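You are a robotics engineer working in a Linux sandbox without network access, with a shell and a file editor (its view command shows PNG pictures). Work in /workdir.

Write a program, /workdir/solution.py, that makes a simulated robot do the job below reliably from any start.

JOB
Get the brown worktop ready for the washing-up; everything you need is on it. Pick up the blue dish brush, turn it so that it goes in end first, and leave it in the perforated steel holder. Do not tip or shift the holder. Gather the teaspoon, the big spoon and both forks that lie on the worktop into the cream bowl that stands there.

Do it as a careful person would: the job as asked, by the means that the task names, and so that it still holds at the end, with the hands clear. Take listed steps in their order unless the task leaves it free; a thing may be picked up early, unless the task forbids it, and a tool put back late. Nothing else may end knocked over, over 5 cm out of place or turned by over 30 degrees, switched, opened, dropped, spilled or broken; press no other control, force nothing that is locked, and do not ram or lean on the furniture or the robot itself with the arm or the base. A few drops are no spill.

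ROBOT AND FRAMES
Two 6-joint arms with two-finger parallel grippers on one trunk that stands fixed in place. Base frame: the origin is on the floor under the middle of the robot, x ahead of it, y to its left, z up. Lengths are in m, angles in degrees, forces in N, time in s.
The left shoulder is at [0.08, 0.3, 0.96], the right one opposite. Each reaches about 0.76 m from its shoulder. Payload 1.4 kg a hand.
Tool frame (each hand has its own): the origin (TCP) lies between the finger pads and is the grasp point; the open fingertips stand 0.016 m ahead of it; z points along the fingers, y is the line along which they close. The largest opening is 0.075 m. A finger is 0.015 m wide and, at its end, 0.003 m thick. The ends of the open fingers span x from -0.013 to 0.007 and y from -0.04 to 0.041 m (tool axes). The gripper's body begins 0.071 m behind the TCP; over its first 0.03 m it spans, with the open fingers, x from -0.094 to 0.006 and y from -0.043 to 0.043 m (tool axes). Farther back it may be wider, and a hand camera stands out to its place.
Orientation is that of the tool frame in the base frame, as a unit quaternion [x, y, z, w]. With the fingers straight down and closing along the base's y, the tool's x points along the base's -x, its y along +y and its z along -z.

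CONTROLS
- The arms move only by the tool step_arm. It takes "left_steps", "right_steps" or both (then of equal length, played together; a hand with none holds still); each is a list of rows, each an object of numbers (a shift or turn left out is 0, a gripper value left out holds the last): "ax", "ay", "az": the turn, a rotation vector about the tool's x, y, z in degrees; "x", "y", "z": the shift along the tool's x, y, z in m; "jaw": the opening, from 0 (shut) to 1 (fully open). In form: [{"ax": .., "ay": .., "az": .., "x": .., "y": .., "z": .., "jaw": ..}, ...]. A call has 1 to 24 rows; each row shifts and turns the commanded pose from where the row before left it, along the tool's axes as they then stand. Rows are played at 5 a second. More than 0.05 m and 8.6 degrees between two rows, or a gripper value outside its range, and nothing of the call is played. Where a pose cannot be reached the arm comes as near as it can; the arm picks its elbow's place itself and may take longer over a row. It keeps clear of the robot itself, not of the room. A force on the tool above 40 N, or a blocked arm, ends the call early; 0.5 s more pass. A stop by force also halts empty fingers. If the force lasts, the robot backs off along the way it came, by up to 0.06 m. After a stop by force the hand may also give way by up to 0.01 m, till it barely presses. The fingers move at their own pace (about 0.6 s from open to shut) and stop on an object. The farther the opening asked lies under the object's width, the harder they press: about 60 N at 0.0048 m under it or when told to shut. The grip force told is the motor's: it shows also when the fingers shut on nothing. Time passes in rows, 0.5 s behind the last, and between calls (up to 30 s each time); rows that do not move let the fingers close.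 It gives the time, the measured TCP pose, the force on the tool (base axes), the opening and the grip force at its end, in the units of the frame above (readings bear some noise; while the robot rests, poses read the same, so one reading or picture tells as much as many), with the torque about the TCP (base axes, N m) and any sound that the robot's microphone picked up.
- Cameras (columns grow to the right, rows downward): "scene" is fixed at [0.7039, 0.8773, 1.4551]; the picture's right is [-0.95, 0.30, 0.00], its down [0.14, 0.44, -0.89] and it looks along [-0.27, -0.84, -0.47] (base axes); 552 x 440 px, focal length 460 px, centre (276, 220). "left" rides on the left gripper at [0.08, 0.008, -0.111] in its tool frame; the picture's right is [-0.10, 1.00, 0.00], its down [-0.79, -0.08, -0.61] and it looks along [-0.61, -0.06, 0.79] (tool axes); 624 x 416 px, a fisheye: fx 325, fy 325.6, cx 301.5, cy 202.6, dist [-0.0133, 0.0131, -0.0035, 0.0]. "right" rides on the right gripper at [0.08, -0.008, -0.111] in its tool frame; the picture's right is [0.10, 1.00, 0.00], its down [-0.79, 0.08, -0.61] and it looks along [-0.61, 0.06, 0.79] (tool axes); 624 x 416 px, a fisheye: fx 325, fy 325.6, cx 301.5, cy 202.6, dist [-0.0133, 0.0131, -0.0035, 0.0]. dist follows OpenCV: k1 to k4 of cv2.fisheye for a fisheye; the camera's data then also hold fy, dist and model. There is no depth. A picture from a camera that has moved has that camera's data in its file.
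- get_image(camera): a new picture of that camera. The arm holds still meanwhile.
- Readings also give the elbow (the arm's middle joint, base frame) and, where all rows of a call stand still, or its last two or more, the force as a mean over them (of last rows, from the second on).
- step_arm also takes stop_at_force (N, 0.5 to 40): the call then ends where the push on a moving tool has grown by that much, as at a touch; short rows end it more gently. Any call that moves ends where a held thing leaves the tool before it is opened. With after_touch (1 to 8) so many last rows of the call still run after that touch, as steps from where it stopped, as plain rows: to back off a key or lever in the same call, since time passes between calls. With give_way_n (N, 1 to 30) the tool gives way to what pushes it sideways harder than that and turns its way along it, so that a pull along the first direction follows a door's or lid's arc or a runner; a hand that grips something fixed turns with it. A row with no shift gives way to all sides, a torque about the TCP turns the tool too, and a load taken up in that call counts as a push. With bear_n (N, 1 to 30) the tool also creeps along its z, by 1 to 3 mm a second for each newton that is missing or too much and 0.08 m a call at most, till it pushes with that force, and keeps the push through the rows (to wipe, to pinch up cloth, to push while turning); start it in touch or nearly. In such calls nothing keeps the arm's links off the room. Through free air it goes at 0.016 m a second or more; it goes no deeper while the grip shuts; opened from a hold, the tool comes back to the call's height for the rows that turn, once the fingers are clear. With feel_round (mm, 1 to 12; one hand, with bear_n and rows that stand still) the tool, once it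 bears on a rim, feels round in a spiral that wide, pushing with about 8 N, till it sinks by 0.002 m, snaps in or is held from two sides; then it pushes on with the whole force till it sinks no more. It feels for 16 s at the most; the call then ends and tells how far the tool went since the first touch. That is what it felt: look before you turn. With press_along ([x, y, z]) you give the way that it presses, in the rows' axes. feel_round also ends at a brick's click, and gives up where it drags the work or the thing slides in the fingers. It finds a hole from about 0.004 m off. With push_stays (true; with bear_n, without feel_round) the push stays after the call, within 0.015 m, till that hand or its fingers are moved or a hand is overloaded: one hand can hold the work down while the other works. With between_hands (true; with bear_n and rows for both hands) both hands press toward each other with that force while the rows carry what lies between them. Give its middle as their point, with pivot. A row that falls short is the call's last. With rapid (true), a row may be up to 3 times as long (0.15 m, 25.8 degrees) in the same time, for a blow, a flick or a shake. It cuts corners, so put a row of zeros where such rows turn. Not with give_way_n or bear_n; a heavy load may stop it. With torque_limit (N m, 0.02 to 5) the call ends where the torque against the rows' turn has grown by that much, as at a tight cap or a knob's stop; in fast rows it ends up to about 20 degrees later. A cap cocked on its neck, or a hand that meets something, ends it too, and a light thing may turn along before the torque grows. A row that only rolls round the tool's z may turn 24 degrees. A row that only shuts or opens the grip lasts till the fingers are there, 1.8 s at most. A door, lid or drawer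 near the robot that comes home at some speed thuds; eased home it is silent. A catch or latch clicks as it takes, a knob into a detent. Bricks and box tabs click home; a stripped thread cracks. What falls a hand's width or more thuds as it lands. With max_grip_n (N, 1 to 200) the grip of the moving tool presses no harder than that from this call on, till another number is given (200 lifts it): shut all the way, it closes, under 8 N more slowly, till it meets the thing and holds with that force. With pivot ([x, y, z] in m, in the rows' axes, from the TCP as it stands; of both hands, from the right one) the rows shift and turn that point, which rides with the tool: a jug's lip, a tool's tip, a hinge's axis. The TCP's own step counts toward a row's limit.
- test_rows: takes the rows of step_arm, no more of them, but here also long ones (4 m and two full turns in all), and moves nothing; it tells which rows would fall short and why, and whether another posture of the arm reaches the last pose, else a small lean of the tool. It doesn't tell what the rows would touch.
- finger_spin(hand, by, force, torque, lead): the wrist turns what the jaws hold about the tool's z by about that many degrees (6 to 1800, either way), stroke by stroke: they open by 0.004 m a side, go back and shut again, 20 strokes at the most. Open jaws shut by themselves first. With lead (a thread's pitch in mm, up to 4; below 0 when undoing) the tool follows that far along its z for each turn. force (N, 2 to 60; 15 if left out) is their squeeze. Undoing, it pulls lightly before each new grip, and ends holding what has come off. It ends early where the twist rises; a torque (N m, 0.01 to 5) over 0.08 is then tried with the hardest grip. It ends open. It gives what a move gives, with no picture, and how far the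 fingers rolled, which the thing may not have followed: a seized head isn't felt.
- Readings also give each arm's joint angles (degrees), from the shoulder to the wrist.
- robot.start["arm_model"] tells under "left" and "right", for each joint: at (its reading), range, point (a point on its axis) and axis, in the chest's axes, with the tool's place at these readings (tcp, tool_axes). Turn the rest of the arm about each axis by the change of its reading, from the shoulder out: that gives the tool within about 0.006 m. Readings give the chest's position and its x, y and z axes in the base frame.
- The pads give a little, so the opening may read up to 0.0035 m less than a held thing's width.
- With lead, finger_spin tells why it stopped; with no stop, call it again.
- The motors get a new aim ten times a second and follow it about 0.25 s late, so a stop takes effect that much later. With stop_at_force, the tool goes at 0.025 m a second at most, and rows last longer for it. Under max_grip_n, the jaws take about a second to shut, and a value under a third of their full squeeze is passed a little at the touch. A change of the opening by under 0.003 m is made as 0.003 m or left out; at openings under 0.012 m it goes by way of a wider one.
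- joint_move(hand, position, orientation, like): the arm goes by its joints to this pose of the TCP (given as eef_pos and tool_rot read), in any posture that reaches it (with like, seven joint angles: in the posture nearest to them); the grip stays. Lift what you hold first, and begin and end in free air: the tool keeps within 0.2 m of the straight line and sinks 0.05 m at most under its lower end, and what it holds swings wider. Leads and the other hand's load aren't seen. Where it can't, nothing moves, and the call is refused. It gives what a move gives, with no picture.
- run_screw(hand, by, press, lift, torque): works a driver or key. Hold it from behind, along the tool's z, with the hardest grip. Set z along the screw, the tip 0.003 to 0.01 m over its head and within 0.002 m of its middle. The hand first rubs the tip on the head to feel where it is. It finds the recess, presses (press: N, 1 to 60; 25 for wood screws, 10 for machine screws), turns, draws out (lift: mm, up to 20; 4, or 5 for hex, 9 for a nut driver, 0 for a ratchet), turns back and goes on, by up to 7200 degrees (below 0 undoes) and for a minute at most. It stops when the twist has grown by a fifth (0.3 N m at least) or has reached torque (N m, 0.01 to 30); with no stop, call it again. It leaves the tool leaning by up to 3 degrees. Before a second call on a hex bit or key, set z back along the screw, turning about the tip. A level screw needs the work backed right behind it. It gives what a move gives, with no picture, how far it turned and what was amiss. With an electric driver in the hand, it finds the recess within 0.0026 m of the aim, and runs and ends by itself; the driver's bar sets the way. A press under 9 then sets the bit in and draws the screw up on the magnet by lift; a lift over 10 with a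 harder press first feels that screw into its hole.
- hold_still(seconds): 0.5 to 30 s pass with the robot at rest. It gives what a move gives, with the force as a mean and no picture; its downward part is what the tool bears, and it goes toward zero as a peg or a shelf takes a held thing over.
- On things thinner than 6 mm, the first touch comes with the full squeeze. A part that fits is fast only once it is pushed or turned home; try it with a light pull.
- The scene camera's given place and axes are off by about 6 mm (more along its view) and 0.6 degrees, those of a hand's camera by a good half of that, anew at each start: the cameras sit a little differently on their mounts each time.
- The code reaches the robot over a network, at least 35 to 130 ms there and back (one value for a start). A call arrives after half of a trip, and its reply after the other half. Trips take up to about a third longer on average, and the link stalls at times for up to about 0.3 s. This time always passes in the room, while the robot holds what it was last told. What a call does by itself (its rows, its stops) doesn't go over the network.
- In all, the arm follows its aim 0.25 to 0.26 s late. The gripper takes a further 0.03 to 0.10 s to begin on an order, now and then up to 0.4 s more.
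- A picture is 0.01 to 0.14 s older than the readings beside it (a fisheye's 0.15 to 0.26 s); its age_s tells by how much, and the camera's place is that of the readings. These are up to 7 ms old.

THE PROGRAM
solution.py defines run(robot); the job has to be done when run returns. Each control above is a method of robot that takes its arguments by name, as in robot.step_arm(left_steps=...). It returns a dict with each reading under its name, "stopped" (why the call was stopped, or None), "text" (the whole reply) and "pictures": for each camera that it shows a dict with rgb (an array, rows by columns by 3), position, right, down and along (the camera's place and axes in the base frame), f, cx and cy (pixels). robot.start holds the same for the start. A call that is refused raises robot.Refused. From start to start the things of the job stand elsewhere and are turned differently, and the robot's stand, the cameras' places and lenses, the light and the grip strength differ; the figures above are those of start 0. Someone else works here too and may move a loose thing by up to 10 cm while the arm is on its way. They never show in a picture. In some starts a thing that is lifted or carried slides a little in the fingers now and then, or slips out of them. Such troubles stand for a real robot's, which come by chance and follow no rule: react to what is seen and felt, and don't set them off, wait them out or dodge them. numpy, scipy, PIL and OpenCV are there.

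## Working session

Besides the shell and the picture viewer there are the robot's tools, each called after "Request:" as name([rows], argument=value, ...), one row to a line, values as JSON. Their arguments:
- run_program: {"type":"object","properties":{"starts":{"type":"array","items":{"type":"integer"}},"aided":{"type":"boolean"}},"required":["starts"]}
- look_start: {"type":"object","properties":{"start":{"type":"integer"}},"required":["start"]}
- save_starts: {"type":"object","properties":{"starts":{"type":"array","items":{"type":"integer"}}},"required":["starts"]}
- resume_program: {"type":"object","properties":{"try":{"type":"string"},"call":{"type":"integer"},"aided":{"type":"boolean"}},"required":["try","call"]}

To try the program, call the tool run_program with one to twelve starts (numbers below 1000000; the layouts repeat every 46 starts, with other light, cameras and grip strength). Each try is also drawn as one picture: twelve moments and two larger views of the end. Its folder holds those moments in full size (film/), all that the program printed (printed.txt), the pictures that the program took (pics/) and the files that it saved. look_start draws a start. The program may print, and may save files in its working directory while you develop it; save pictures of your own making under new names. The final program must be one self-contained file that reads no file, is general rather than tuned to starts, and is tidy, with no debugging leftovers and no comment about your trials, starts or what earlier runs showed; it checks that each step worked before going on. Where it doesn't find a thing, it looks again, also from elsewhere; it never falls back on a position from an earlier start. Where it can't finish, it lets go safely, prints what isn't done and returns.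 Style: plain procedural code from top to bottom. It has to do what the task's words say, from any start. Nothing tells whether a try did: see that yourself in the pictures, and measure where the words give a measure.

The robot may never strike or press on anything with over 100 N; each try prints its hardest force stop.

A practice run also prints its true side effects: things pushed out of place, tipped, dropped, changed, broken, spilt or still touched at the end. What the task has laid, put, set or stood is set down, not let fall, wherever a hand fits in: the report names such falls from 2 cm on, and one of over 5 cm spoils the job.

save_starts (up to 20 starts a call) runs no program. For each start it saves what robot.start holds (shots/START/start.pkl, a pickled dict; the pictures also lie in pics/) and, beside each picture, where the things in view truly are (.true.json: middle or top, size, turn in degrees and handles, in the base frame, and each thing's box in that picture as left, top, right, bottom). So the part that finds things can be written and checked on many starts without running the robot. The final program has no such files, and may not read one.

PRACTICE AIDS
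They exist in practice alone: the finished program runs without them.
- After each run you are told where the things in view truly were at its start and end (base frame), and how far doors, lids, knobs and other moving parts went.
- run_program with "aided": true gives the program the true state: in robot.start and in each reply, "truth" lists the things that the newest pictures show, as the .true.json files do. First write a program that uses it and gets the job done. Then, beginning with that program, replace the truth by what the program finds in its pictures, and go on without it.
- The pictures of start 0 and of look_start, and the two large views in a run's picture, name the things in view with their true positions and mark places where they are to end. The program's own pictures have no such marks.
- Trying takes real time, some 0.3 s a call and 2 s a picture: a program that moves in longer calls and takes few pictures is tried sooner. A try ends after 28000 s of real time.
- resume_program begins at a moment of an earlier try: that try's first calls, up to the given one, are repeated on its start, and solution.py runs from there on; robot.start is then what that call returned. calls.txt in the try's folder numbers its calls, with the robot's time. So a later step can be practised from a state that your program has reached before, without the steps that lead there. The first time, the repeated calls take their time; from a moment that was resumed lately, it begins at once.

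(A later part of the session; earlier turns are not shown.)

```bash
cd /workdir; mkdir -p dev view; cat > dev/tab.py <<'E'
import pickle, json, os, numpy as np
for s in range(46):
    if not os.path.exists(f'shots/{s}/start.pkl'): continue
    d=pickle.load(open(f'shots/{s}/start.pkl','rb'))
    th={}
    for c in ['scene','left','right']:
        for t in json.load(open(f'shots/{s}/pics/000_{c}.true.json'))['things']:
            if 'centre' in t: th[(t['name'],tuple(t['centre']))]=t
            elif t['name']=='cutlery holder': th[(t['name']+'T',tuple(t['top']))]=t
    p=d['pictures']['scene']
    print(s,'cam',p['position'],p['along'],p['f'],'L',d['left_eef_pos'],'R',d['right_eef_pos'])
    print('    ',' | '.join(f"{k[0]} {k[1][0]:.3f},{k[1][1]:.3f},{k[1][2]:.3f} y{t.get('yaw')}" for k,t in th.items() if k[1][2]>0.8))
E
python3 dev/tab.py
cat > dev/mont.py <<'E'
import pickle, os, numpy as np, cv2
ss=[s for s in range(46) if os.path.exists(f'shots/{s}/start.pkl')]
for k in range(0,len(ss),12):
    ims=[]
    for s in ss[k:k+12]:
        im=pickle.load(open(f'shots/{s}/start.pkl','rb'))['pictures']['scene']['rgb'].copy()
        cv2.putText(im,str(s),(5,25),0,0.8,(255,255,0),2); ims.append(im)
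    while len(ims)<12: ims.append(ims[0]*0)
    m=np.vstack([np.hstack(ims[i:i+4]) for i in range(0,12,4)])
    cv2.imwrite(f'view/m{k//12}.png',m[...,::-1])
E
python3 dev/mont.py
```

```text
0 cam [0.7039 0.8773 1.4551] [-0.2683 -0.8436 -0.4652] 460.1 L [0.3985, 0.2994, 0.8864] R [0.2663, -0.5894, 0.8838]
     dish brush 0.614,-0.429,0.868 y-1.0 | cutlery holderT 0.720,-0.276,0.852 y124.0 | teaspoon 0.449,-0.270,0.855 y-167.0 | spoon 0.520,-0.335,0.857 y0.0 | fork 0.516,0.082,0.859 y179.0 | fork 0.520,0.334,0.859 y-52.0 | salt shaker 0.690,0.336,0.892 y-90.0 | bowl 0.510,-0.068,0.879 y160.0
1 cam [-0.1188  1.0892  1.5076] [ 0.4347 -0.8105 -0.3926] 604.4 L [0.3975, 0.3027, 0.8854] R [0.3978, -0.2992, 0.8843]
     dish brush 0.500,-0.210,0.868 y0.0 | cutlery holderT 0.691,-0.043,0.852 y-111.0 | teaspoon 0.431,-0.026,0.855 y-105.0 | spoon 0.433,-0.142,0.857 y-2.0 | fork 0.519,0.281,0.859 y-8.0 | fork 0.476,0.407,0.859 y-156.0 | bowl 0.435,0.150,0.879 y-92.0 | sliding worktop 0.547,0.040,0.837 yNone | salt shaker 0.640,0.497,0.892 y-90.0 | cutlery holder 0.691,-0.043,0.922 y-111.0
2 cam [ 0.4856 -1.0698  1.3185] [ 0.0184  0.9583 -0.2853] 576.9 L [0.397, 0.3007, 0.8939] R [0.2977, -0.5636, 0.8946]
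     dish brush 0.574,-0.383,0.868 y172.0 | cutlery holderT 0.701,-0.080,0.852 y75.0 | teaspoon 0.531,-0.172,0.855 y-90.0 | spoon 0.520,-0.285,0.857 y0.0 | fork 0.550,0.130,0.859 y0.0 | fork 0.584,0.281,0.859 y66.0 | bowl 0.457,0.005,0.879 y180.0 | salt shaker 0.761,0.440,0.892 y-90.0
3 cam [ 0.7299 -0.9271  1.3291] [-0.335   0.8632 -0.3776] 439.5 L [0.3976, 0.2994, 0.8852] R [0.3974, -0.3012, 0.8848]
     dish brush 0.496,-0.436,0.868 y171.0 | teaspoon 0.452,-0.193,0.855 y-16.0 | spoon 0.520,-0.335,0.857 y0.0 | fork 0.659,0.105,0.859 y180.0 | fork 0.471,0.276,0.859 y12.0 | cutlery holder 0.620,-0.240,0.922 y-90.0 | sliding worktop 0.597,-0.160,0.837 yNone | salt shaker 0.690,0.296,0.892 y-90.0 | bowl 0.518,-0.035,0.879 y113.0
4 cam [ 0.5732 -0.9931  1.4253] [-0.1115  0.9008 -0.4198] 553.1 L [0.3974, 0.3009, 0.8859] R [0.3124, -0.5509, 0.8872]
     dish brush 0.620,-0.350,0.868 y-3.0 | cutlery holderT 0.670,-0.179,0.852 y169.0 | teaspoon 0.406,-0.140,0.855 y138.0 | spoon 0.487,-0.272,0.857 y180.0 | fork 0.567,0.198,0.859 y-175.0 | fork 0.541,0.436,0.859 y-96.0 | bowl 0.559,0.045,0.879 y1.0 | salt shaker 0.640,0.531,0.892 y-90.0 | sliding worktop 0.547,-0.060,0.837 yNone
5 cam [ 0.4104 -1.0707  1.3987] [-0.0028  0.9155 -0.4024] 527.5 L [0.3977, 0.3008, 0.8857] R [0.234, -0.6101, 0.8898]
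     dish brush 0.472,-0.463,0.868 y171.0 | cutlery holderT 0.564,-0.273,0.852 y89.0 | teaspoon 0.390,-0.255,0.855 y20.0 | spoon 0.470,-0.385,0.857 y0.0 | fork 0.499,0.051,0.859 y-177.0 | fork 0.382,0.180,0.859 y-78.0 | salt shaker 0.640,0.266,0.892 y-90.0 | bowl 0.519,-0.091,0.879 y-166.0
6 cam [ 0.8798 -1.0026  1.4153] [-0.4069  0.8169 -0.4088] 571.2 L [0.3976, 0.3029, 0.8859] R [0.2594, -0.5897, 0.8876]
     dish brush 0.550,-0.410,0.868 y0.0 | cutlery holderT 0.731,-0.259,0.852 y-43.0 | teaspoon 0.439,-0.233,0.855 y116.0 | spoon 0.481,-0.349,0.857 y-180.0 | fork 0.620,0.076,0.859 y-5.0 | fork 0.477,0.177,0.859 y-159.0 | salt shaker 0.690,0.283,0.892 y-90.0 | bowl 0.526,-0.049,0.879 y5.0
7 cam [ 0.5143 -1.0558  1.4815] [ 0.0013  0.8759 -0.4825] 604.4 L [0.3968, 0.2981, 0.8859] R [0.2665, -0.5847, 0.887]
     dish brush 0.631,-0.415,0.868 y174.0 | cutlery holderT 0.694,-0.250,0.852 y-82.0 | teaspoon 0.416,-0.240,0.855 y-140.0 | spoon 0.470,-0.335,0.857 y0.0 | fork 0.572,0.058,0.859 y-7.0 | fork 0.606,0.280,0.859 y75.0 | salt shaker 0.693,0.390,0.892 y-90.0 | bowl 0.507,-0.073,0.879 y-91.0
8 cam [0.7535 0.8792 1.3742] [-0.3919 -0.8323 -0.392 ] 483.9 L [0.3986, 0.301, 0.8853] R [0.3967, -0.3027, 0.8843]
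     dish brush 0.500,-0.310,0.868 y0.0 | cutlery holderT 0.662,-0.087,0.852 y-9.0 | teaspoon 0.416,-0.184,0.855 y7.0 | spoon 0.463,-0.245,0.857 y4.0 | fork 0.519,0.210,0.859 y4.0 | fork 0.478,0.379,0.859 y-139.0 | bowl 0.424,0.042,0.879 y72.0 | salt shaker 0.640,0.447,0.892 y-90.0 | sliding worktop 0.547,-0.060,0.837 yNone | cutlery holder 0.662,-0.087,0.922 y-9.0
9 cam [0.7849 0.8575 1.3096] [-0.4102 -0.8499 -0.3307] 476.7 L [0.3974, 0.3034, 0.8848] R [0.3962, -0.3005, 0.8843]
     dish brush 0.500,-0.310,0.868 y0.0 | teaspoon 0.413,-0.129,0.855 y-121.0 | spoon 0.510,-0.246,0.857 y-2.0 | fork 0.643,0.156,0.859 y51.0 | fork 0.530,0.384,0.859 y15.0 | bowl 0.460,0.050,0.879 y-90.0 | sliding worktop 0.547,-0.060,0.837 yNone | cutlery holder 0.670,-0.130,0.922 y-113.0 | salt shaker 0.720,0.490,0.892 y-90.0
10 cam [ 0.5114 -1.0412  1.4293] [-0.0816  0.8929 -0.4429] 527.8 L [0.3977, 0.2964, 0.886] R [0.2606, -0.589, 0.8866]
     dish brush 0.463,-0.432,0.868 y14.0 | cutlery holderT 0.627,-0.272,0.852 y-121.0 | teaspoon 0.381,-0.234,0.855 y-139.0 | spoon 0.420,-0.335,0.857 y0.0 | fork 0.559,0.100,0.859 y160.0 | fork 0.573,0.322,0.859 y-172.0 | salt shaker 0.590,0.444,0.892 y-90.0 | bowl 0.424,-0.062,0.879 y-90.0
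11 cam [ 0.8671 -1.3157  1.3045] [-0.3404  0.9199 -0.1945] 604.4 L [0.3966, 0.3032, 0.8854] R [0.2983, -0.5627, 0.8813]
     dish brush 0.500,-0.360,0.868 y0.0 | cutlery holderT 0.570,-0.190,0.852 y-90.0 | teaspoon 0.407,-0.199,0.855 y13.0 | spoon 0.470,-0.285,0.857 y0.0 | fork 0.529,0.126,0.859 y11.0 | fork 0.471,0.437,0.859 y56.0 | salt shaker 0.599,0.440,0.892 y-90.0 | bowl 0.512,-0.022,0.879 y-95.0 | sliding worktop 0.547,-0.110,0.837 yNone
12 cam [0.571  0.8174 1.4538] [-0.2393 -0.8539 -0.4621] 472.9 L [0.3955, 0.2977, 0.8875] R [0.2606, -0.5902, 0.8875]
     dish brush 0.500,-0.410,0.868 y0.0 | cutlery holderT 0.667,-0.282,0.852 y83.0 | teaspoon 0.412,-0.239,0.855 y-178.0 | spoon 0.477,-0.321,0.857 y-171.0 | fork 0.515,0.064,0.859 y2.0 | fork 0.410,0.307,0.859 y5.0 | salt shaker 0.581,0.390,0.892 y-90.0 | bowl 0.533,-0.067,0.879 y3.0
13 cam [ 0.4539 -1.0786  1.2819] [ 0.0303  0.9642 -0.2636] 540.9 L [0.3987, 0.3024, 0.8864] R [0.2632, -0.5919, 0.8801]
     dish brush 0.549,-0.428,0.868 y16.0 | cutlery holderT 0.629,-0.180,0.852 y-158.0 | teaspoon 0.432,-0.225,0.855 y135.0 | spoon 0.470,-0.335,0.857 y0.0 | fork 0.447,0.097,0.859 y5.0 | fork 0.453,0.204,0.859 y-154.0 | salt shaker 0.640,0.435,0.892 y-90.0 | bowl 0.412,-0.056,0.879 y-86.0
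14 cam [ 0.6007 -1.4353  1.3514] [-0.1482  0.9573 -0.248 ] 604.4 L [0.3972, 0.3033, 0.8858] R [0.2216, -0.6064, 0.8773]
     dish brush 0.476,-0.481,0.868 y168.0 | cutlery holderT 0.570,-0.290,0.852 y-90.0 | teaspoon 0.415,-0.320,0.855 y15.0 | spoon 0.470,-0.385,0.857 y0.0 | fork 0.622,-0.018,0.859 y-71.0 | fork 0.399,0.183,0.859 y104.0 | salt shaker 0.640,0.257,0.892 y-90.0 | bowl 0.452,-0.106,0.879 y17.0
15 cam [ 0.5526 -1.0514  1.4458] [-0.1013  0.8868 -0.451 ] 528.0 L [0.3983, 0.3007, 0.885] R [0.2701, -0.5821, 0.8869]
     dish brush 0.550,-0.436,0.868 y170.0 | cutlery holderT 0.656,-0.214,0.852 y-3.0 | teaspoon 0.505,-0.214,0.855 y-173.0 | spoon 0.480,-0.300,0.857 y18.0 | fork 0.542,0.096,0.859 y171.0 | fork 0.555,0.195,0.859 y13.0 | salt shaker 0.747,0.390,0.892 y-90.0 | bowl 0.592,-0.046,0.879 y-96.0
16 cam [0.6981 0.9309 1.4183] [-0.2454 -0.8538 -0.4592] 444.6 L [0.3971, 0.2999, 0.8856] R [0.3976, -0.3027, 0.8845]
     dish brush 0.561,-0.293,0.868 y-4.0 | cutlery holderT 0.689,-0.034,0.852 y-104.0 | teaspoon 0.453,-0.123,0.855 y-178.0 | spoon 0.571,-0.196,0.857 y0.0 | fork 0.604,0.247,0.859 y4.0 | fork 0.563,0.382,0.859 y-94.0 | bowl 0.470,0.059,0.879 y154.0 | salt shaker 0.655,0.540,0.892 y-90.0 | sliding worktop 0.597,-0.010,0.837 yNone | cutlery holder 0.689,-0.034,0.922 y-104.0
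17 cam [ 0.4784 -1.0266  1.4249] [-0.0152  0.9114 -0.4112] 542.2 L [0.3963, 0.2991, 0.8869] R [0.2942, -0.5689, 0.8879]
     dish brush 0.532,-0.376,0.868 y164.0 | cutlery holderT 0.685,-0.119,0.852 y151.0 | teaspoon 0.435,-0.194,0.855 y-138.0 | spoon 0.470,-0.285,0.857 y0.0 | fork 0.542,0.138,0.859 y8.0 | fork 0.604,0.282,0.859 y142.0 | bowl 0.491,-0.008,0.879 y-9.0 | salt shaker 0.693,0.440,0.892 y-90.0 | sliding worktop 0.547,-0.110,0.837 yNone
18 cam [ 0.4946 -1.0465  1.2947] [ 0.0529  0.9624 -0.2664] 558.8 L [0.3986, 0.2997, 0.8853] R [0.3029, -0.564, 0.8881]
     dish brush 0.611,-0.377,0.868 y-165.0 | cutlery holderT 0.712,-0.196,0.852 y14.0 | teaspoon 0.467,-0.192,0.855 y-139.0 | spoon 0.520,-0.285,0.857 y0.0 | fork 0.581,0.160,0.859 y13.0 | fork 0.572,0.453,0.859 y-47.0 | bowl 0.525,-0.012,0.879 y99.0 | salt shaker 0.690,0.484,0.892 y-90.0
19 cam [ 0.6151 -1.4377  1.4626] [-0.1248  0.9331 -0.3374] 604.4 L [0.399, 0.2968, 0.886] R [0.2392, -0.6069, 0.8903]
     dish brush 0.496,-0.490,0.868 y-169.0 | cutlery holderT 0.682,-0.237,0.852 y154.0 | teaspoon 0.465,-0.288,0.855 y155.0 | spoon 0.417,-0.384,0.857 y2.0 | fork 0.595,0.052,0.859 y-176.0 | fork 0.491,0.195,0.859 y-97.0 | salt shaker 0.640,0.371,0.892 y-90.0 | bowl 0.493,-0.134,0.879 y-85.0
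20 cam [ 0.4088 -1.0643  1.3578] [ 0.0946  0.9351 -0.3414] 550.8 L [0.3963, 0.2974, 0.8863] R [0.2595, -0.5922, 0.8816]
     dish brush 0.530,-0.451,0.868 y-1.0 | cutlery holderT 0.666,-0.255,0.852 y-20.0 | teaspoon 0.404,-0.267,0.855 y-137.0 | spoon 0.415,-0.366,0.857 y5.0 | fork 0.500,0.080,0.859 y0.0 | fork 0.558,0.335,0.859 y-42.0 | salt shaker 0.695,0.390,0.892 y-90.0 | bowl 0.487,-0.049,0.879 y-14.0
21 cam [ 0.4482 -1.0556  1.3628] [ 0.0357  0.9407 -0.3374] 573.5 L [0.397, 0.3009, 0.8842] R [0.2873, -0.5713, 0.8851]
     dish brush 0.533,-0.393,0.868 y175.0 | cutlery holderT 0.694,-0.255,0.852 y-175.0 | teaspoon 0.420,-0.137,0.855 y176.0 | spoon 0.490,-0.277,0.857 y23.0 | fork 0.503,0.160,0.859 y-175.0 | fork 0.462,0.311,0.859 y-127.0 | salt shaker 0.640,0.337,0.892 y-90.0 | bowl 0.437,0.005,0.879 y76.0 | sliding worktop 0.547,-0.110,0.837 yNone
22 cam [ 0.805  -1.1024  1.5539] [-0.3216  0.8191 -0.475 ] 604.4 L [0.3962, 0.3013, 0.8851] R [0.3059, -0.2992, 0.8844]
     dish brush 0.466,-0.293,0.868 y151.0 | teaspoon 0.355,-0.085,0.855 y82.0 | spoon 0.489,-0.152,0.857 y-169.0 | fork 0.619,0.157,0.859 y-89.0 | fork 0.441,0.327,0.859 y34.0 | salt shaker 0.604,0.490,0.892 y-90.0 | bowl 0.483,0.023,0.879 y-87.0 | sliding worktop 0.547,-0.060,0.837 yNone | cutlery holder 0.688,-0.175,0.922 y-67.0
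23 cam [ 0.3192 -1.0617  1.4605] [ 0.2063  0.8705 -0.4468] 568.5 L [0.3978, 0.2997, 0.8857] R [0.2467, -0.6031, 0.8863]
     dish brush 0.566,-0.492,0.868 y-9.0 | cutlery holderT 0.749,-0.318,0.852 y-173.0 | teaspoon 0.467,-0.276,0.855 y-158.0 | spoon 0.513,-0.408,0.857 y177.0 | fork 0.603,0.063,0.859 y-170.0 | fork 0.544,0.231,0.859 y121.0 | salt shaker 0.745,0.340,0.892 y-90.0 | bowl 0.523,-0.086,0.879 y-167.0
24 cam [ 0.3712 -1.0359  1.4404] [ 0.0994  0.8959 -0.4331] 541.1 L [0.394, 0.3001, 0.8911] R [0.2664, -0.5861, 0.8864]
     dish brush 0.483,-0.445,0.868 y-175.0 | cutlery holderT 0.651,-0.203,0.852 y113.0 | teaspoon 0.453,-0.208,0.855 y-167.0 | spoon 0.520,-0.335,0.857 y0.0 | fork 0.610,-0.013,0.859 y102.0 | fork 0.562,0.342,0.859 y-149.0 | salt shaker 0.690,0.339,0.892 y-90.0 | bowl 0.472,-0.075,0.879 y90.0
25 cam [ 0.4226 -1.0649  1.345 ] [ 0.0752  0.9422 -0.3266] 549.6 L [0.3961, 0.2992, 0.8846] R [0.2718, -0.5815, 0.8869]
     dish brush 0.549,-0.437,0.868 y-6.0 | cutlery holderT 0.699,-0.217,0.852 y-82.0 | teaspoon 0.453,-0.243,0.855 y156.0 | spoon 0.470,-0.335,0.857 y0.0 | fork 0.571,0.087,0.859 y-11.0 | fork 0.412,0.368,0.859 y117.0 | salt shaker 0.640,0.420,0.892 y-90.0 | bowl 0.488,-0.066,0.879 y96.0
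26 cam [ 0.6294 -1.092   1.2692] [-0.1697  0.9533 -0.25  ] 532.4 L [0.3979, 0.2998, 0.8854] R [0.2656, -0.5884, 0.8873]
     dish brush 0.518,-0.430,0.868 y163.0 | cutlery holderT 0.694,-0.228,0.852 y-131.0 | teaspoon 0.526,-0.238,0.855 y0.0 | spoon 0.470,-0.335,0.857 y0.0 | fork 0.565,0.100,0.859 y168.0 | fork 0.510,0.230,0.859 y3.0 | salt shaker 0.640,0.319,0.892 y-90.0 | bowl 0.439,-0.058,0.879 y-18.0
27 cam [ 0.5318 -0.9978  1.4429] [-0.0985  0.8939 -0.4373] 582.9 L [0.3964, 0.3029, 0.8843] R [0.2905, -0.5689, 0.882]
     dish brush 0.500,-0.360,0.868 y0.0 | cutlery holderT 0.667,-0.247,0.852 y78.0 | teaspoon 0.400,-0.154,0.855 y-163.0 | spoon 0.471,-0.301,0.857 y-179.0 | fork 0.500,0.130,0.859 y0.0 | fork 0.505,0.334,0.859 y106.0 | salt shaker 0.640,0.332,0.892 y-90.0 | bowl 0.585,-0.003,0.879 y80.0 | sliding worktop 0.547,-0.110,0.837 yNone
29 cam [ 0.6407 -0.9847  1.4591] [-0.22    0.8562 -0.4675] 604.3 L [0.3982, 0.3008, 0.8848] R [0.3027, -0.5657, 0.8897]
     dish brush 0.461,-0.366,0.868 y0.0 | cutlery holderT 0.654,-0.154,0.852 y-138.0 | teaspoon 0.410,-0.174,0.855 y-37.0 | spoon 0.470,-0.285,0.857 y0.0 | fork 0.535,0.148,0.859 y3.0 | fork 0.620,0.347,0.859 y105.0 | bowl 0.421,0.028,0.879 y-1.0 | salt shaker 0.698,0.440,0.892 y-90.0 | sliding worktop 0.547,-0.110,0.837 yNone
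30 cam [ 0.584  -1.0137  1.4722] [-0.0902  0.8587 -0.5045] 551.6 L [0.3968, 0.2978, 0.8855] R [0.2689, -0.5862, 0.8877]
     dish brush 0.597,-0.420,0.868 y-12.0 | cutlery holderT 0.632,-0.206,0.852 y167.0 | teaspoon 0.415,-0.199,0.855 y177.0 | spoon 0.379,-0.388,0.857 y-88.0 | fork 0.500,0.080,0.859 y0.0 | fork 0.594,0.367,0.859 y-81.0 | salt shaker 0.689,0.390,0.892 y-90.0 | bowl 0.444,-0.056,0.879 y172.0
31 cam [0.8099 0.7905 1.4736] [-0.3728 -0.7814 -0.5004] 442.5 L [0.397, 0.2975, 0.8852] R [0.2561, -0.5969, 0.8833]
     dish brush 0.529,-0.460,0.868 y7.0 | cutlery holderT 0.672,-0.269,0.852 y88.0 | teaspoon 0.465,-0.244,0.855 y-47.0 | spoon 0.520,-0.385,0.857 y0.0 | fork 0.642,-0.031,0.859 y81.0 | fork 0.582,0.301,0.859 y-113.0 | salt shaker 0.746,0.340,0.892 y-90.0 | bowl 0.479,-0.053,0.879 y64.0
32 cam [0.6851 0.8503 1.3587] [-0.2848 -0.8844 -0.3698] 488.3 L [0.397, 0.3026, 0.887] R [0.2711, -0.587, 0.8883]
     dish brush 0.608,-0.435,0.868 y171.0 | cutlery holderT 0.719,-0.210,0.852 y-21.0 | teaspoon 0.494,-0.259,0.855 y-171.0 | spoon 0.492,-0.343,0.857 y176.0 | fork 0.550,0.080,0.859 y0.0 | fork 0.505,0.318,0.859 y-3.0 | salt shaker 0.690,0.320,0.892 y-90.0 | bowl 0.480,-0.052,0.879 y-17.0
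33 cam [ 0.4209 -1.4143  1.3112] [ 0.077   0.9777 -0.1952] 604.4 L [0.3975, 0.3012, 0.8861] R [0.2936, -0.5724, 0.8882]
     dish brush 0.565,-0.402,0.868 y3.0 | cutlery holderT 0.717,-0.242,0.852 y-170.0 | teaspoon 0.497,-0.165,0.855 y-147.0 | spoon 0.514,-0.282,0.857 y1.0 | fork 0.642,0.105,0.859 y78.0 | fork 0.521,0.337,0.859 y-132.0 | salt shaker 0.637,0.440,0.892 y-90.0 | bowl 0.478,0.017,0.879 y-107.0
34 cam [ 0.497  -1.3893  1.5703] [ 0.0025  0.9094 -0.416 ] 604.4 L [0.3956, 0.3001, 0.8859] R [0.2643, -0.5903, 0.8849]
     dish brush 0.603,-0.408,0.868 y-3.0 | cutlery holderT 0.667,-0.230,0.852 y-95.0 | teaspoon 0.421,-0.243,0.855 y151.0 | spoon 0.470,-0.335,0.857 y0.0 | fork 0.518,0.072,0.859 y176.0 | fork 0.624,0.184,0.859 y179.0 | salt shaker 0.717,0.390,0.892 y-90.0 | bowl 0.546,-0.059,0.879 y175.0
35 cam [ 0.5159 -1.0086  1.3943] [-0.0871  0.9193 -0.3838] 556.1 L [0.3974, 0.3027, 0.8865] R [0.2976, -0.5612, 0.8874]
     dish brush 0.530,-0.366,0.868 y178.0 | cutlery holderT 0.663,-0.196,0.852 y15.0 | teaspoon 0.409,-0.173,0.855 y-177.0 | spoon 0.450,-0.234,0.857 y176.0 | fork 0.449,0.151,0.859 y8.0 | fork 0.419,0.413,0.859 y-51.0 | salt shaker 0.570,0.440,0.892 y-90.0 | bowl 0.437,-0.013,0.879 y-61.0 | sliding worktop 0.547,-0.110,0.837 yNone
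36 cam [ 0.7462 -0.999   1.4342] [-0.321   0.8276 -0.4604] 506.1 L [0.3978, 0.2993, 0.8868] R [0.2607, -0.593, 0.8914]
     dish brush 0.506,-0.435,0.868 y165.0 | cutlery holderT 0.671,-0.220,0.852 y-21.0 | teaspoon 0.417,-0.236,0.855 y-134.0 | spoon 0.470,-0.335,0.857 y0.0 | fork 0.536,0.080,0.859 y-170.0 | fork 0.413,0.264,0.859 y14.0 | salt shaker 0.640,0.290,0.892 y-90.0 | bowl 0.479,-0.070,0.879 y-91.0
37 cam [ 0.5601 -0.9945  1.4743] [-0.1277  0.8628 -0.4891] 601.0 L [0.398, 0.2993, 0.8852] R [0.2851, -0.571, 0.8793]
     dish brush 0.500,-0.377,0.868 y2.0 | cutlery holderT 0.620,-0.190,0.852 y-90.0 | teaspoon 0.444,-0.199,0.855 y-32.0 | spoon 0.531,-0.286,0.857 y0.0 | fork 0.550,0.130,0.859 y0.0 | fork 0.616,0.298,0.859 y-131.0 | bowl 0.565,-0.021,0.879 y-1.0 | salt shaker 0.759,0.440,0.892 y-90.0
38 cam [0.6989 0.9244 1.3329] [-0.3581 -0.8673 -0.3457] 489.8 L [0.3965, 0.3027, 0.8859] R [0.3134, -0.548, 0.8864]
     dish brush 0.448,-0.317,0.868 y-11.0 | cutlery holderT 0.681,-0.127,0.852 y169.0 | teaspoon 0.411,-0.174,0.855 y-176.0 | spoon 0.470,-0.235,0.857 y0.0 | fork 0.465,0.175,0.859 y-13.0 | fork 0.433,0.437,0.859 y-16.0 | bowl 0.502,0.034,0.879 y89.0 | salt shaker 0.640,0.551,0.892 y-90.0 | sliding worktop 0.547,-0.060,0.837 yNone
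39 cam [ 0.3996 -1.0157  1.4841] [ 0.0815  0.8792 -0.4694] 604.4 L [0.3936, 0.2999, 0.8912] R [0.2872, -0.5785, 0.8818]
     dish brush 0.472,-0.352,0.868 y4.0 | cutlery holderT 0.691,-0.229,0.852 y17.0 | teaspoon 0.390,-0.171,0.855 y-20.0 | spoon 0.476,-0.264,0.857 y12.0 | fork 0.580,0.048,0.859 y-85.0 | fork 0.522,0.293,0.859 y70.0 | salt shaker 0.572,0.440,0.892 y-90.0 | bowl 0.442,0.016,0.879 y0.0 | sliding worktop 0.547,-0.110,0.837 yNone
40 cam [ 0.6327 -1.0422  1.2853] [-0.1986  0.9425 -0.2687] 531.9 L [0.398, 0.2996, 0.8861] R [0.2955, -0.5659, 0.8876]
     dish brush 0.576,-0.395,0.868 y-2.0 | cutlery holderT 0.620,-0.190,0.852 y-90.0 | teaspoon 0.444,-0.161,0.855 y-25.0 | spoon 0.501,-0.310,0.857 y-172.0 | fork 0.599,0.163,0.859 y6.0 | fork 0.516,0.374,0.859 y-2.0 | salt shaker 0.690,0.393,0.892 y-90.0 | bowl 0.537,0.003,0.879 y-98.0
41 cam [ 0.6243 -0.9985  1.4452] [-0.1484  0.8802 -0.4509] 555.9 L [0.3994, 0.3015, 0.8848] R [0.2982, -0.5704, 0.8886]
     dish brush 0.508,-0.393,0.868 y-1.0 | cutlery holderT 0.711,-0.235,0.852 y-20.0 | teaspoon 0.489,-0.153,0.855 y-176.0 | spoon 0.520,-0.285,0.857 y0.0 | fork 0.526,0.129,0.859 y-8.0 | fork 0.504,0.427,0.859 y-101.0 | bowl 0.457,-0.006,0.879 y175.0 | salt shaker 0.690,0.485,0.892 y-90.0
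42 cam [ 0.6297 -1.0027  1.3418] [-0.2036  0.9249 -0.3211] 554.2 L [0.3984, 0.299, 0.8866] R [0.3191, -0.5436, 0.8872]
     dish brush 0.466,-0.351,0.868 y3.0 | cutlery holderT 0.682,-0.110,0.852 y103.0 | teaspoon 0.389,-0.119,0.855 y-20.0 | spoon 0.423,-0.240,0.857 y1.0 | fork 0.610,0.218,0.859 y-171.0 | fork 0.568,0.379,0.859 y-136.0 | bowl 0.444,0.079,0.879 y-177.0 | salt shaker 0.603,0.490,0.892 y-90.0 | sliding worktop 0.547,-0.060,0.837 yNone
43 cam [ 0.624  -1.0385  1.3159] [-0.1526  0.9409 -0.3023] 536.2 L [0.3969, 0.3005, 0.8865] R [0.2931, -0.5713, 0.8888]
     dish brush 0.580,-0.373,0.868 y167.0 | cutlery holderT 0.663,-0.099,0.852 y104.0 | teaspoon 0.444,-0.223,0.855 y-178.0 | spoon 0.520,-0.285,0.857 y0.0 | fork 0.530,0.123,0.859 y-34.0 | fork 0.539,0.334,0.859 y162.0 | bowl 0.458,-0.051,0.879 y-88.0 | salt shaker 0.773,0.440,0.892 y-90.0
44 cam [ 0.7432 -1.3574  1.5561] [-0.2296  0.868  -0.4402] 604.4 L [0.3973, 0.2997, 0.8868] R [0.2447, -0.6011, 0.8845]
     dish brush 0.468,-0.481,0.868 y-15.0 | cutlery holderT 0.668,-0.265,0.852 y68.0 | teaspoon 0.406,-0.274,0.855 y57.0 | spoon 0.470,-0.385,0.857 y0.0 | fork 0.516,0.064,0.859 y-11.0 | fork 0.468,0.283,0.859 y-77.0 | salt shaker 0.567,0.340,0.892 y-90.0 | bowl 0.460,-0.100,0.879 y-90.0
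45 cam [0.6905 0.8701 1.387 ] [-0.2345 -0.8743 -0.425 ] 450.0 L [0.3972, 0.2991, 0.8846] R [0.3961, -0.2981, 0.8842]
     dish brush 0.550,-0.280,0.868 y-6.0 | cutlery holderT 0.732,-0.113,0.852 y-47.0 | teaspoon 0.509,-0.092,0.855 y-38.0 | spoon 0.520,-0.185,0.857 y0.0 | fork 0.584,0.259,0.859 y-178.0 | fork 0.603,0.360,0.859 y155.0 | bowl 0.483,0.105,0.879 y-19.0 | salt shaker 0.650,0.540,0.892 y-90.0 | sliding worktop 0.597,-0.010,0.837 yNone | cutlery holder 0.732,-0.113,0.922 y-47.0
```

View /workdir/view/m0.png

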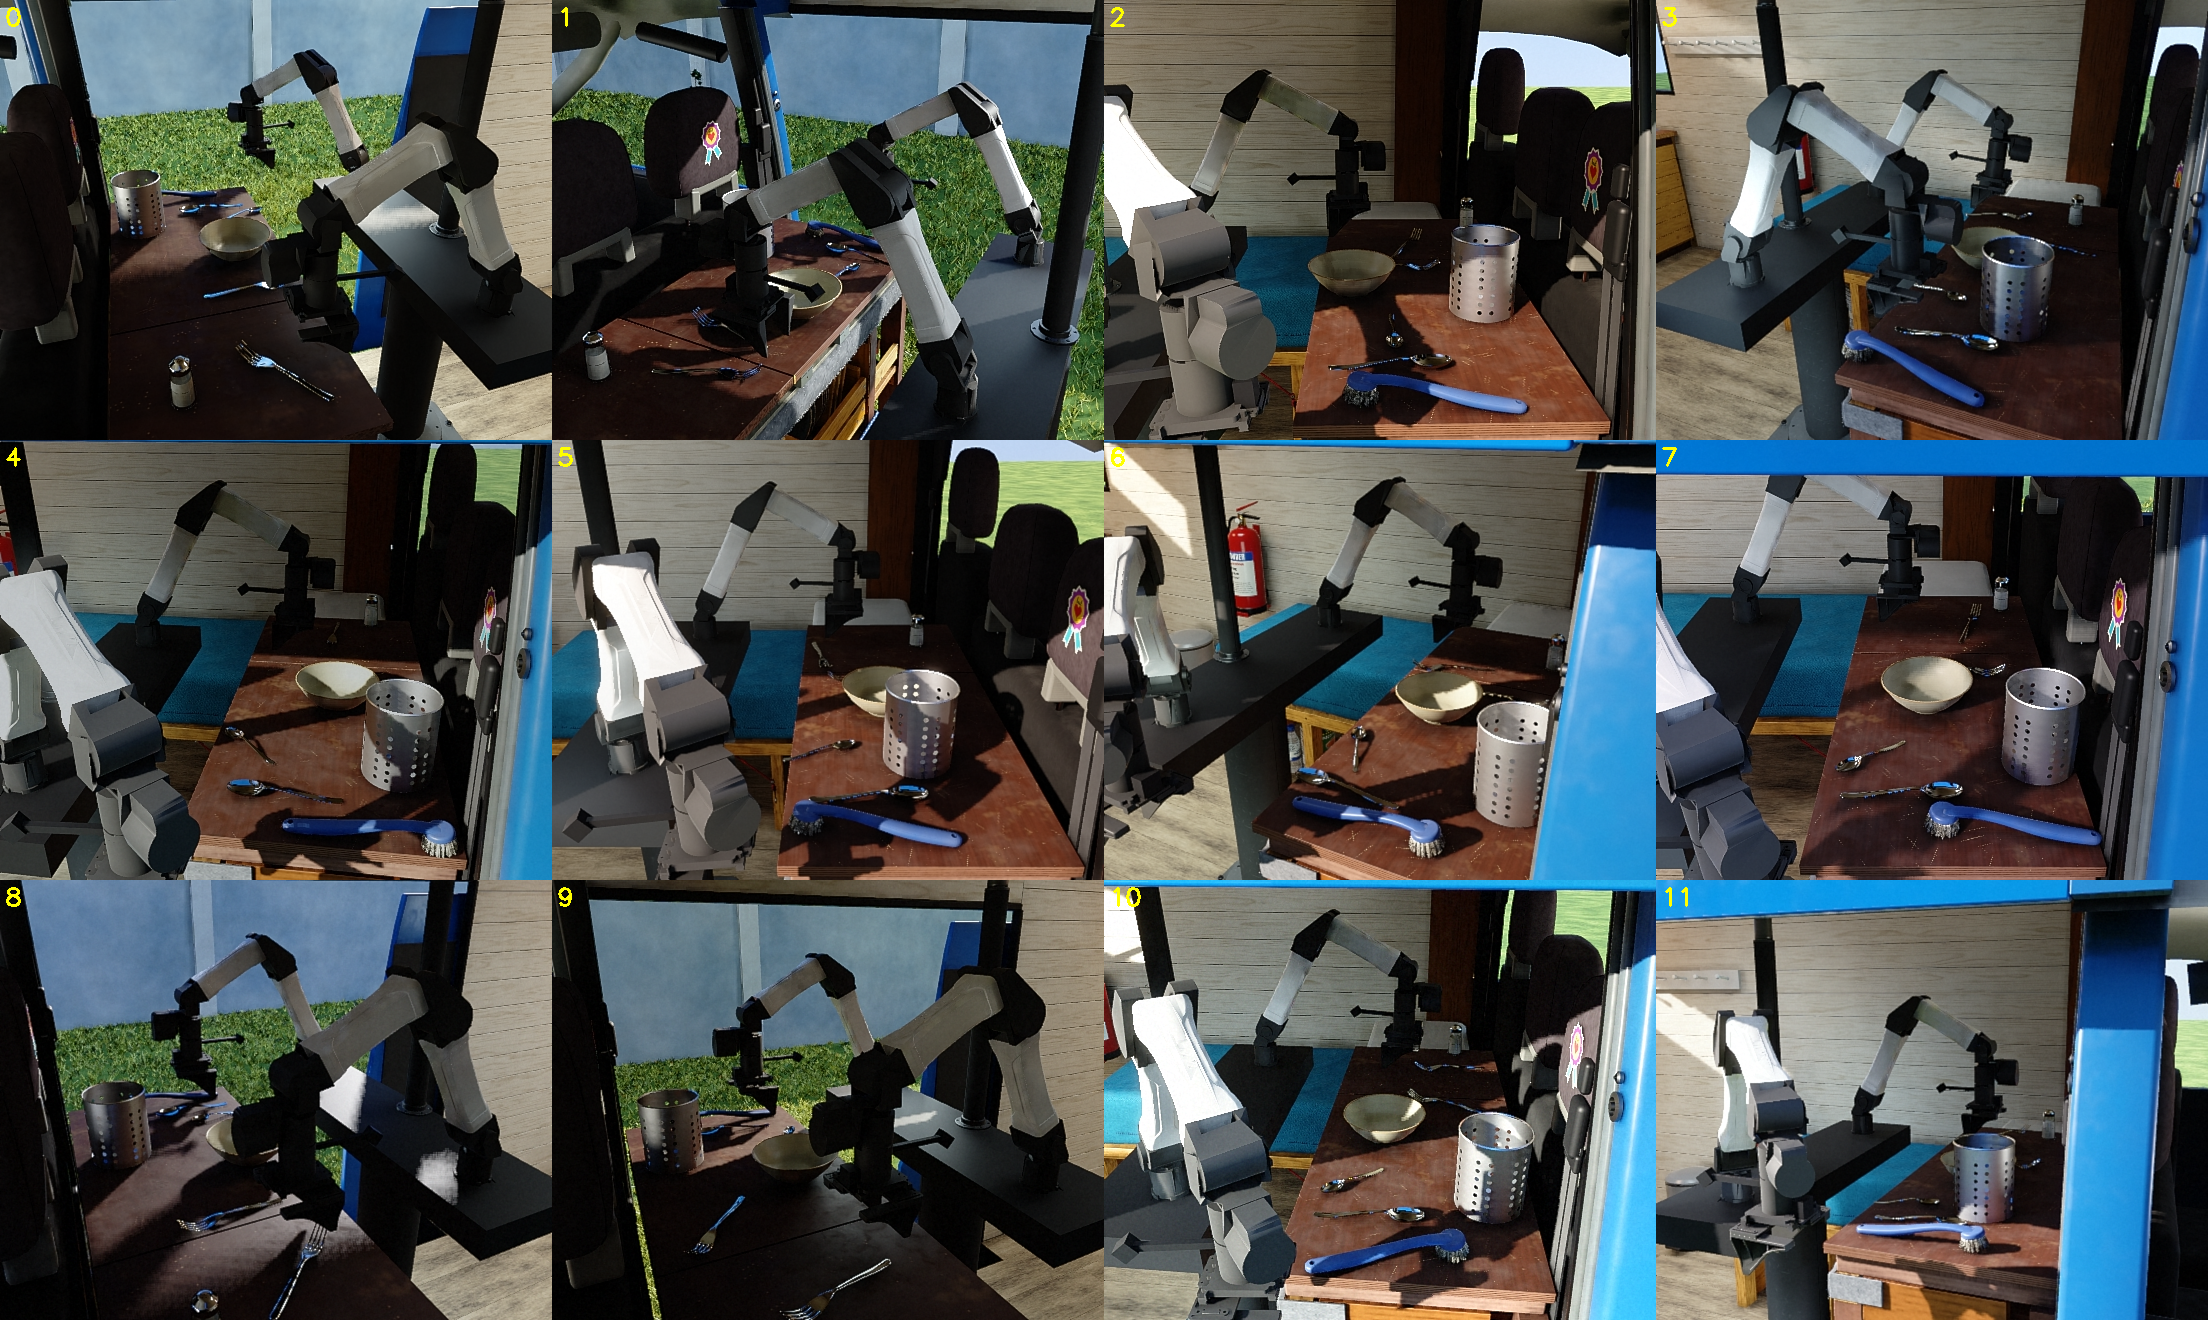

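View /workdir/view/m1.png

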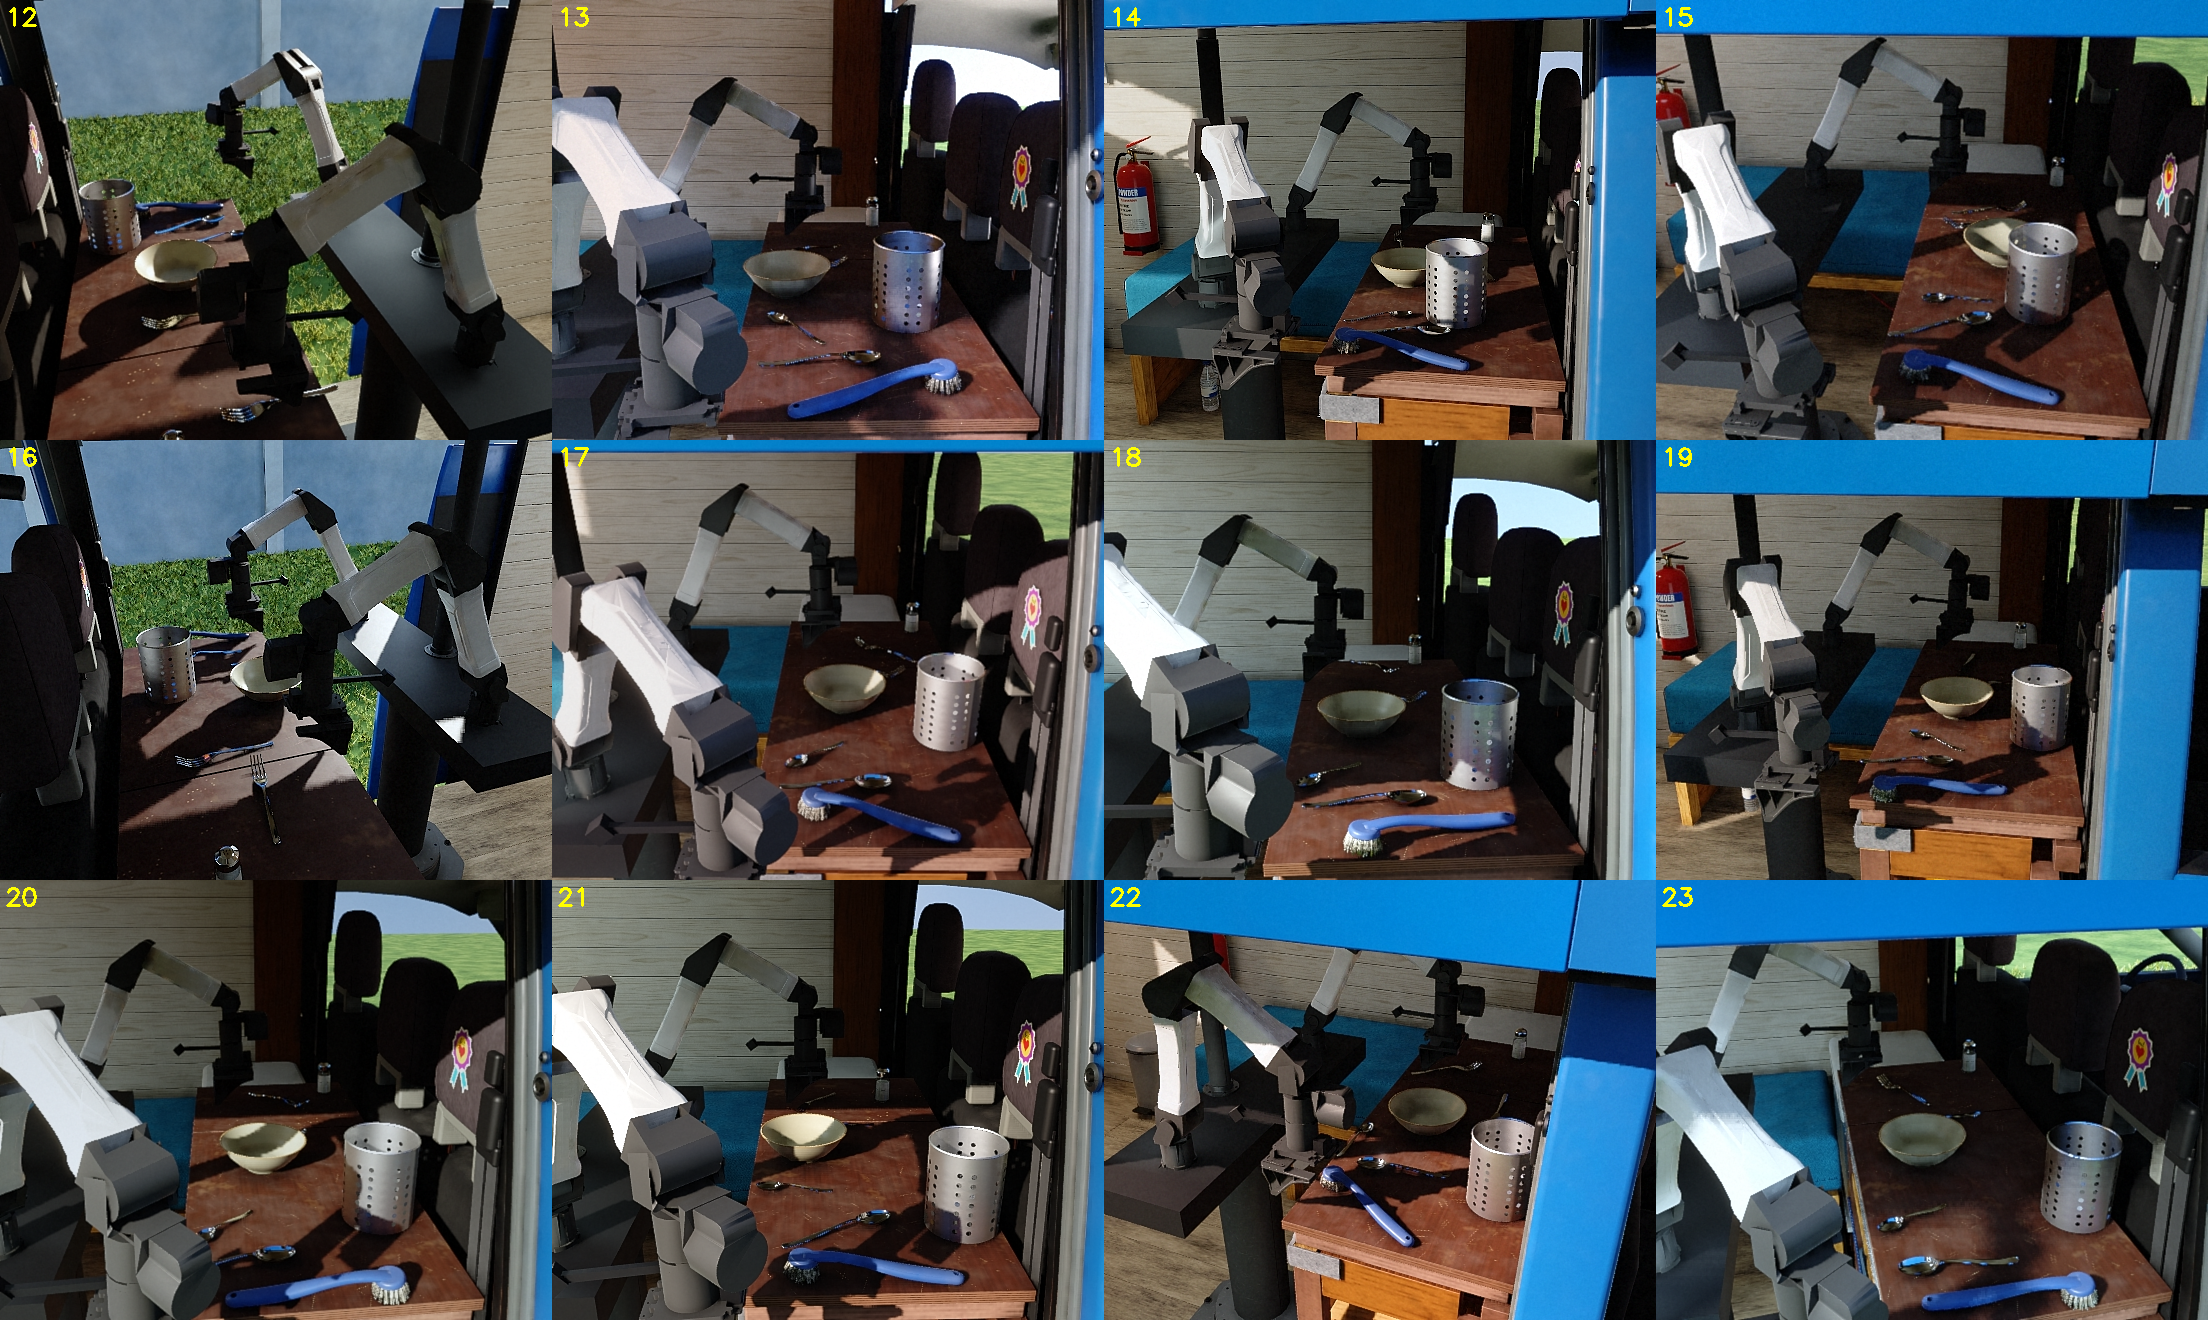

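```bash
cd /workdir; python3 - <<'E'
import json,glob
seen={}
for f in sorted(glob.glob('shots/*/pics/*.true.json')):
    for t in json.load(open(f))['things']:
        k=(t['name'],'centre' in t)
        if k not in seen:
            seen[k]=t; print(f,t)
E
python3 - <<'E'
import pickle, numpy as np, cv2
ims=[]
for s in [1,3,8,9,16,22]:
    d=pickle.load(open(f'/workdir/shots/{s}/start.pkl','rb'))
    for c in ['left','right']:
        p=d['pictures'][c]
        print(s,c,p['f'],p['fy'],p['cx'],p['cy'],p['dist'],p['rgb'].shape)
        ims.append(p['rgb'])
m=np.vstack([np.hstack(ims[i:i+3]) for i in range(0,12,3)])
cv2.imwrite('/workdir/view/h0.png',m[...,::-1])
E
```

```text
shots/0/pics/000_left.true.json {'name': 'dish brush', 'centre': [0.614, -0.429, 0.868], 'size': [0.25, 0.05, 0.039], 'yaw': -1.0, 'tilt': 0, 'foot_top_z': [0.848, 0.887], 'handles': [[0.549, -0.428, 0.861]], 'box': [-62, 269, 15, 362]}
shots/0/pics/000_left.true.json {'name': 'cutlery holder', 'top': [0.72, -0.276, 0.852], 'size': [0.084, 0.084], 'yaw': 124.0}
shots/0/pics/000_left.true.json {'name': 'teaspoon', 'centre': [0.449, -0.27, 0.855], 'size': [0.14, 0.029, 0.014], 'yaw': -167.0, 'tilt': 0, 'foot_top_z': [0.848, 0.862], 'handles': [[0.468, -0.266, 0.855]], 'box': [-65, 240, -39, 270]}
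shots/0/pics/000_left.true.json {'name': 'bowl', 'top': [0.51, -0.068, 0.863], 'size': [0.076, 0.076], 'yaw': 160.0}
shots/0/pics/000_left.true.json {'name': 'spoon', 'centre': [0.52, -0.335, 0.857], 'size': [0.189, 0.039, 0.018], 'yaw': 0.0, 'tilt': 0, 'foot_top_z': [0.848, 0.866], 'handles': [[0.494, -0.335, 0.856]], 'box': [-64, 251, -50, 275]}
shots/0/pics/000_left.true.json {'name': 'fork', 'centre': [0.516, 0.082, 0.859], 'size': [0.195, 0.025, 0.022], 'yaw': 179.0, 'tilt': 0, 'foot_top_z': [0.848, 0.87], 'handles': [[0.543, 0.081, 0.855]], 'box': [33, 232, 139, 339]}
shots/0/pics/000_left.true.json {'name': 'salt shaker', 'centre': [0.69, 0.336, 0.892], 'size': [0.042, 0.042, 0.088], 'yaw': -90.0, 'tilt': 0, 'foot_top_z': [0.848, 0.936]}
shots/0/pics/000_left.true.json {'name': 'cutlery drawer', 'centre': [0.59, 0.274, 0.564], 'handles': [[0.412, 0.269, 0.623]], 'moves': 'slides', 'axis': [-1.0, 0.0, 0.0], 'now': 0.0, 'shut_open': [0.0, 0.3], 'box': [176, 42, 427, 109]}
shots/0/pics/000_left.true.json {'name': 'bowl', 'centre': [0.51, -0.068, 0.879], 'size': [0.172, 0.172, 0.062], 'yaw': 160.0, 'tilt': 0, 'foot_top_z': [0.848, 0.91], 'box': [-54, 254, 67, 371]}
shots/1/pics/000_left.true.json {'name': 'sliding worktop', 'centre': [0.547, 0.04, 0.837], 'handles': [[0.338, 0.05, 0.838]], 'moves': 'slides', 'axis': [0.0, -1.0, 0.0], 'now': 0.0, 'shut_open': [0.0, 0.305], 'box': [-57, 32, 374, 397]}
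shots/1/pics/000_left.true.json {'name': 'plate', 'centre': [0.5, 0.1, 0.58], 'size': [0.188, 0.188, 0.024], 'yaw': -90.0, 'tilt': 71, 'foot_top_z': [0.487, 0.673]}
shots/1/pics/000_left.true.json {'name': 'cutlery holder', 'centre': [0.691, -0.043, 0.922], 'size': [0.118, 0.118, 0.148], 'yaw': -111.0, 'tilt': 0, 'foot_top_z': [0.848, 0.996], 'box': [-21, 309, 149, 478]}
shots/14/pics/000_left.true.json {'name': 'white caddy', 'centre': [0.487, 0.285, 0.575], 'size': [0.076, 0.1, 0.163], 'yaw': -69.0, 'tilt': 0, 'foot_top_z': [0.494, 0.657]}
shots/16/pics/000_left.true.json {'name': 'bowl rack', 'centre': [0.518, 0.135, 0.552], 'size': [0.133, 0.184, 0.115], 'yaw': -90.0, 'tilt': 0, 'foot_top_z': [0.494, 0.609], 'box': [170, 82, 223, 107]}
shots/22/pics/000_left.true.json {'name': 'breakfast board', 'centre': [0.51, -0.07, 0.571], 'size': [0.158, 0.23, 0.012], 'yaw': -90.0, 'tilt': 73, 'foot_top_z': [0.494, 0.648]}
1 left 325.0 325.6 301.5 202.6 [-0.0133  0.0131 -0.0035  0.    ] (416, 624, 3)
1 right 325.0 325.6 301.5 202.6 [-0.0133  0.0131 -0.0035  0.    ] (416, 624, 3)
3 left 325.0 325.6 301.5 202.6 [-0.0133  0.0131 -0.0035  0.    ] (416, 624, 3)
3 right 325.0 325.6 301.5 202.6 [-0.0133  0.0131 -0.0035  0.    ] (416, 624, 3)
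8 left 325.0 325.6 301.5 202.6 [-0.0133  0.0131 -0.0035  0.    ] (416, 624, 3)
8 right 325.0 325.6 301.5 202.6 [-0.0133  0.0131 -0.0035  0.    ] (416, 624, 3)
9 left 325.0 325.6 301.5 202.6 [-0.0133  0.0131 -0.0035  0.    ] (416, 624, 3)
9 right 325.0 325.6 301.5 202.6 [-0.0133  0.0131 -0.0035  0.    ] (416, 624, 3)
16 left 325.0 325.6 301.5 202.6 [-0.0133  0.0131 -0.0035  0.    ] (416, 624, 3)
16 right 325.0 325.6 301.5 202.6 [-0.0133  0.0131 -0.0035  0.    ] (416, 624, 3)
22 left 325.0 325.6 301.5 202.6 [-0.0133  0.0131 -0.0035  0.    ] (416, 624, 3)
22 right 325.0 325.6 301.5 202.6 [-0.0133  0.0131 -0.0035  0.    ] (416, 624, 3)
```

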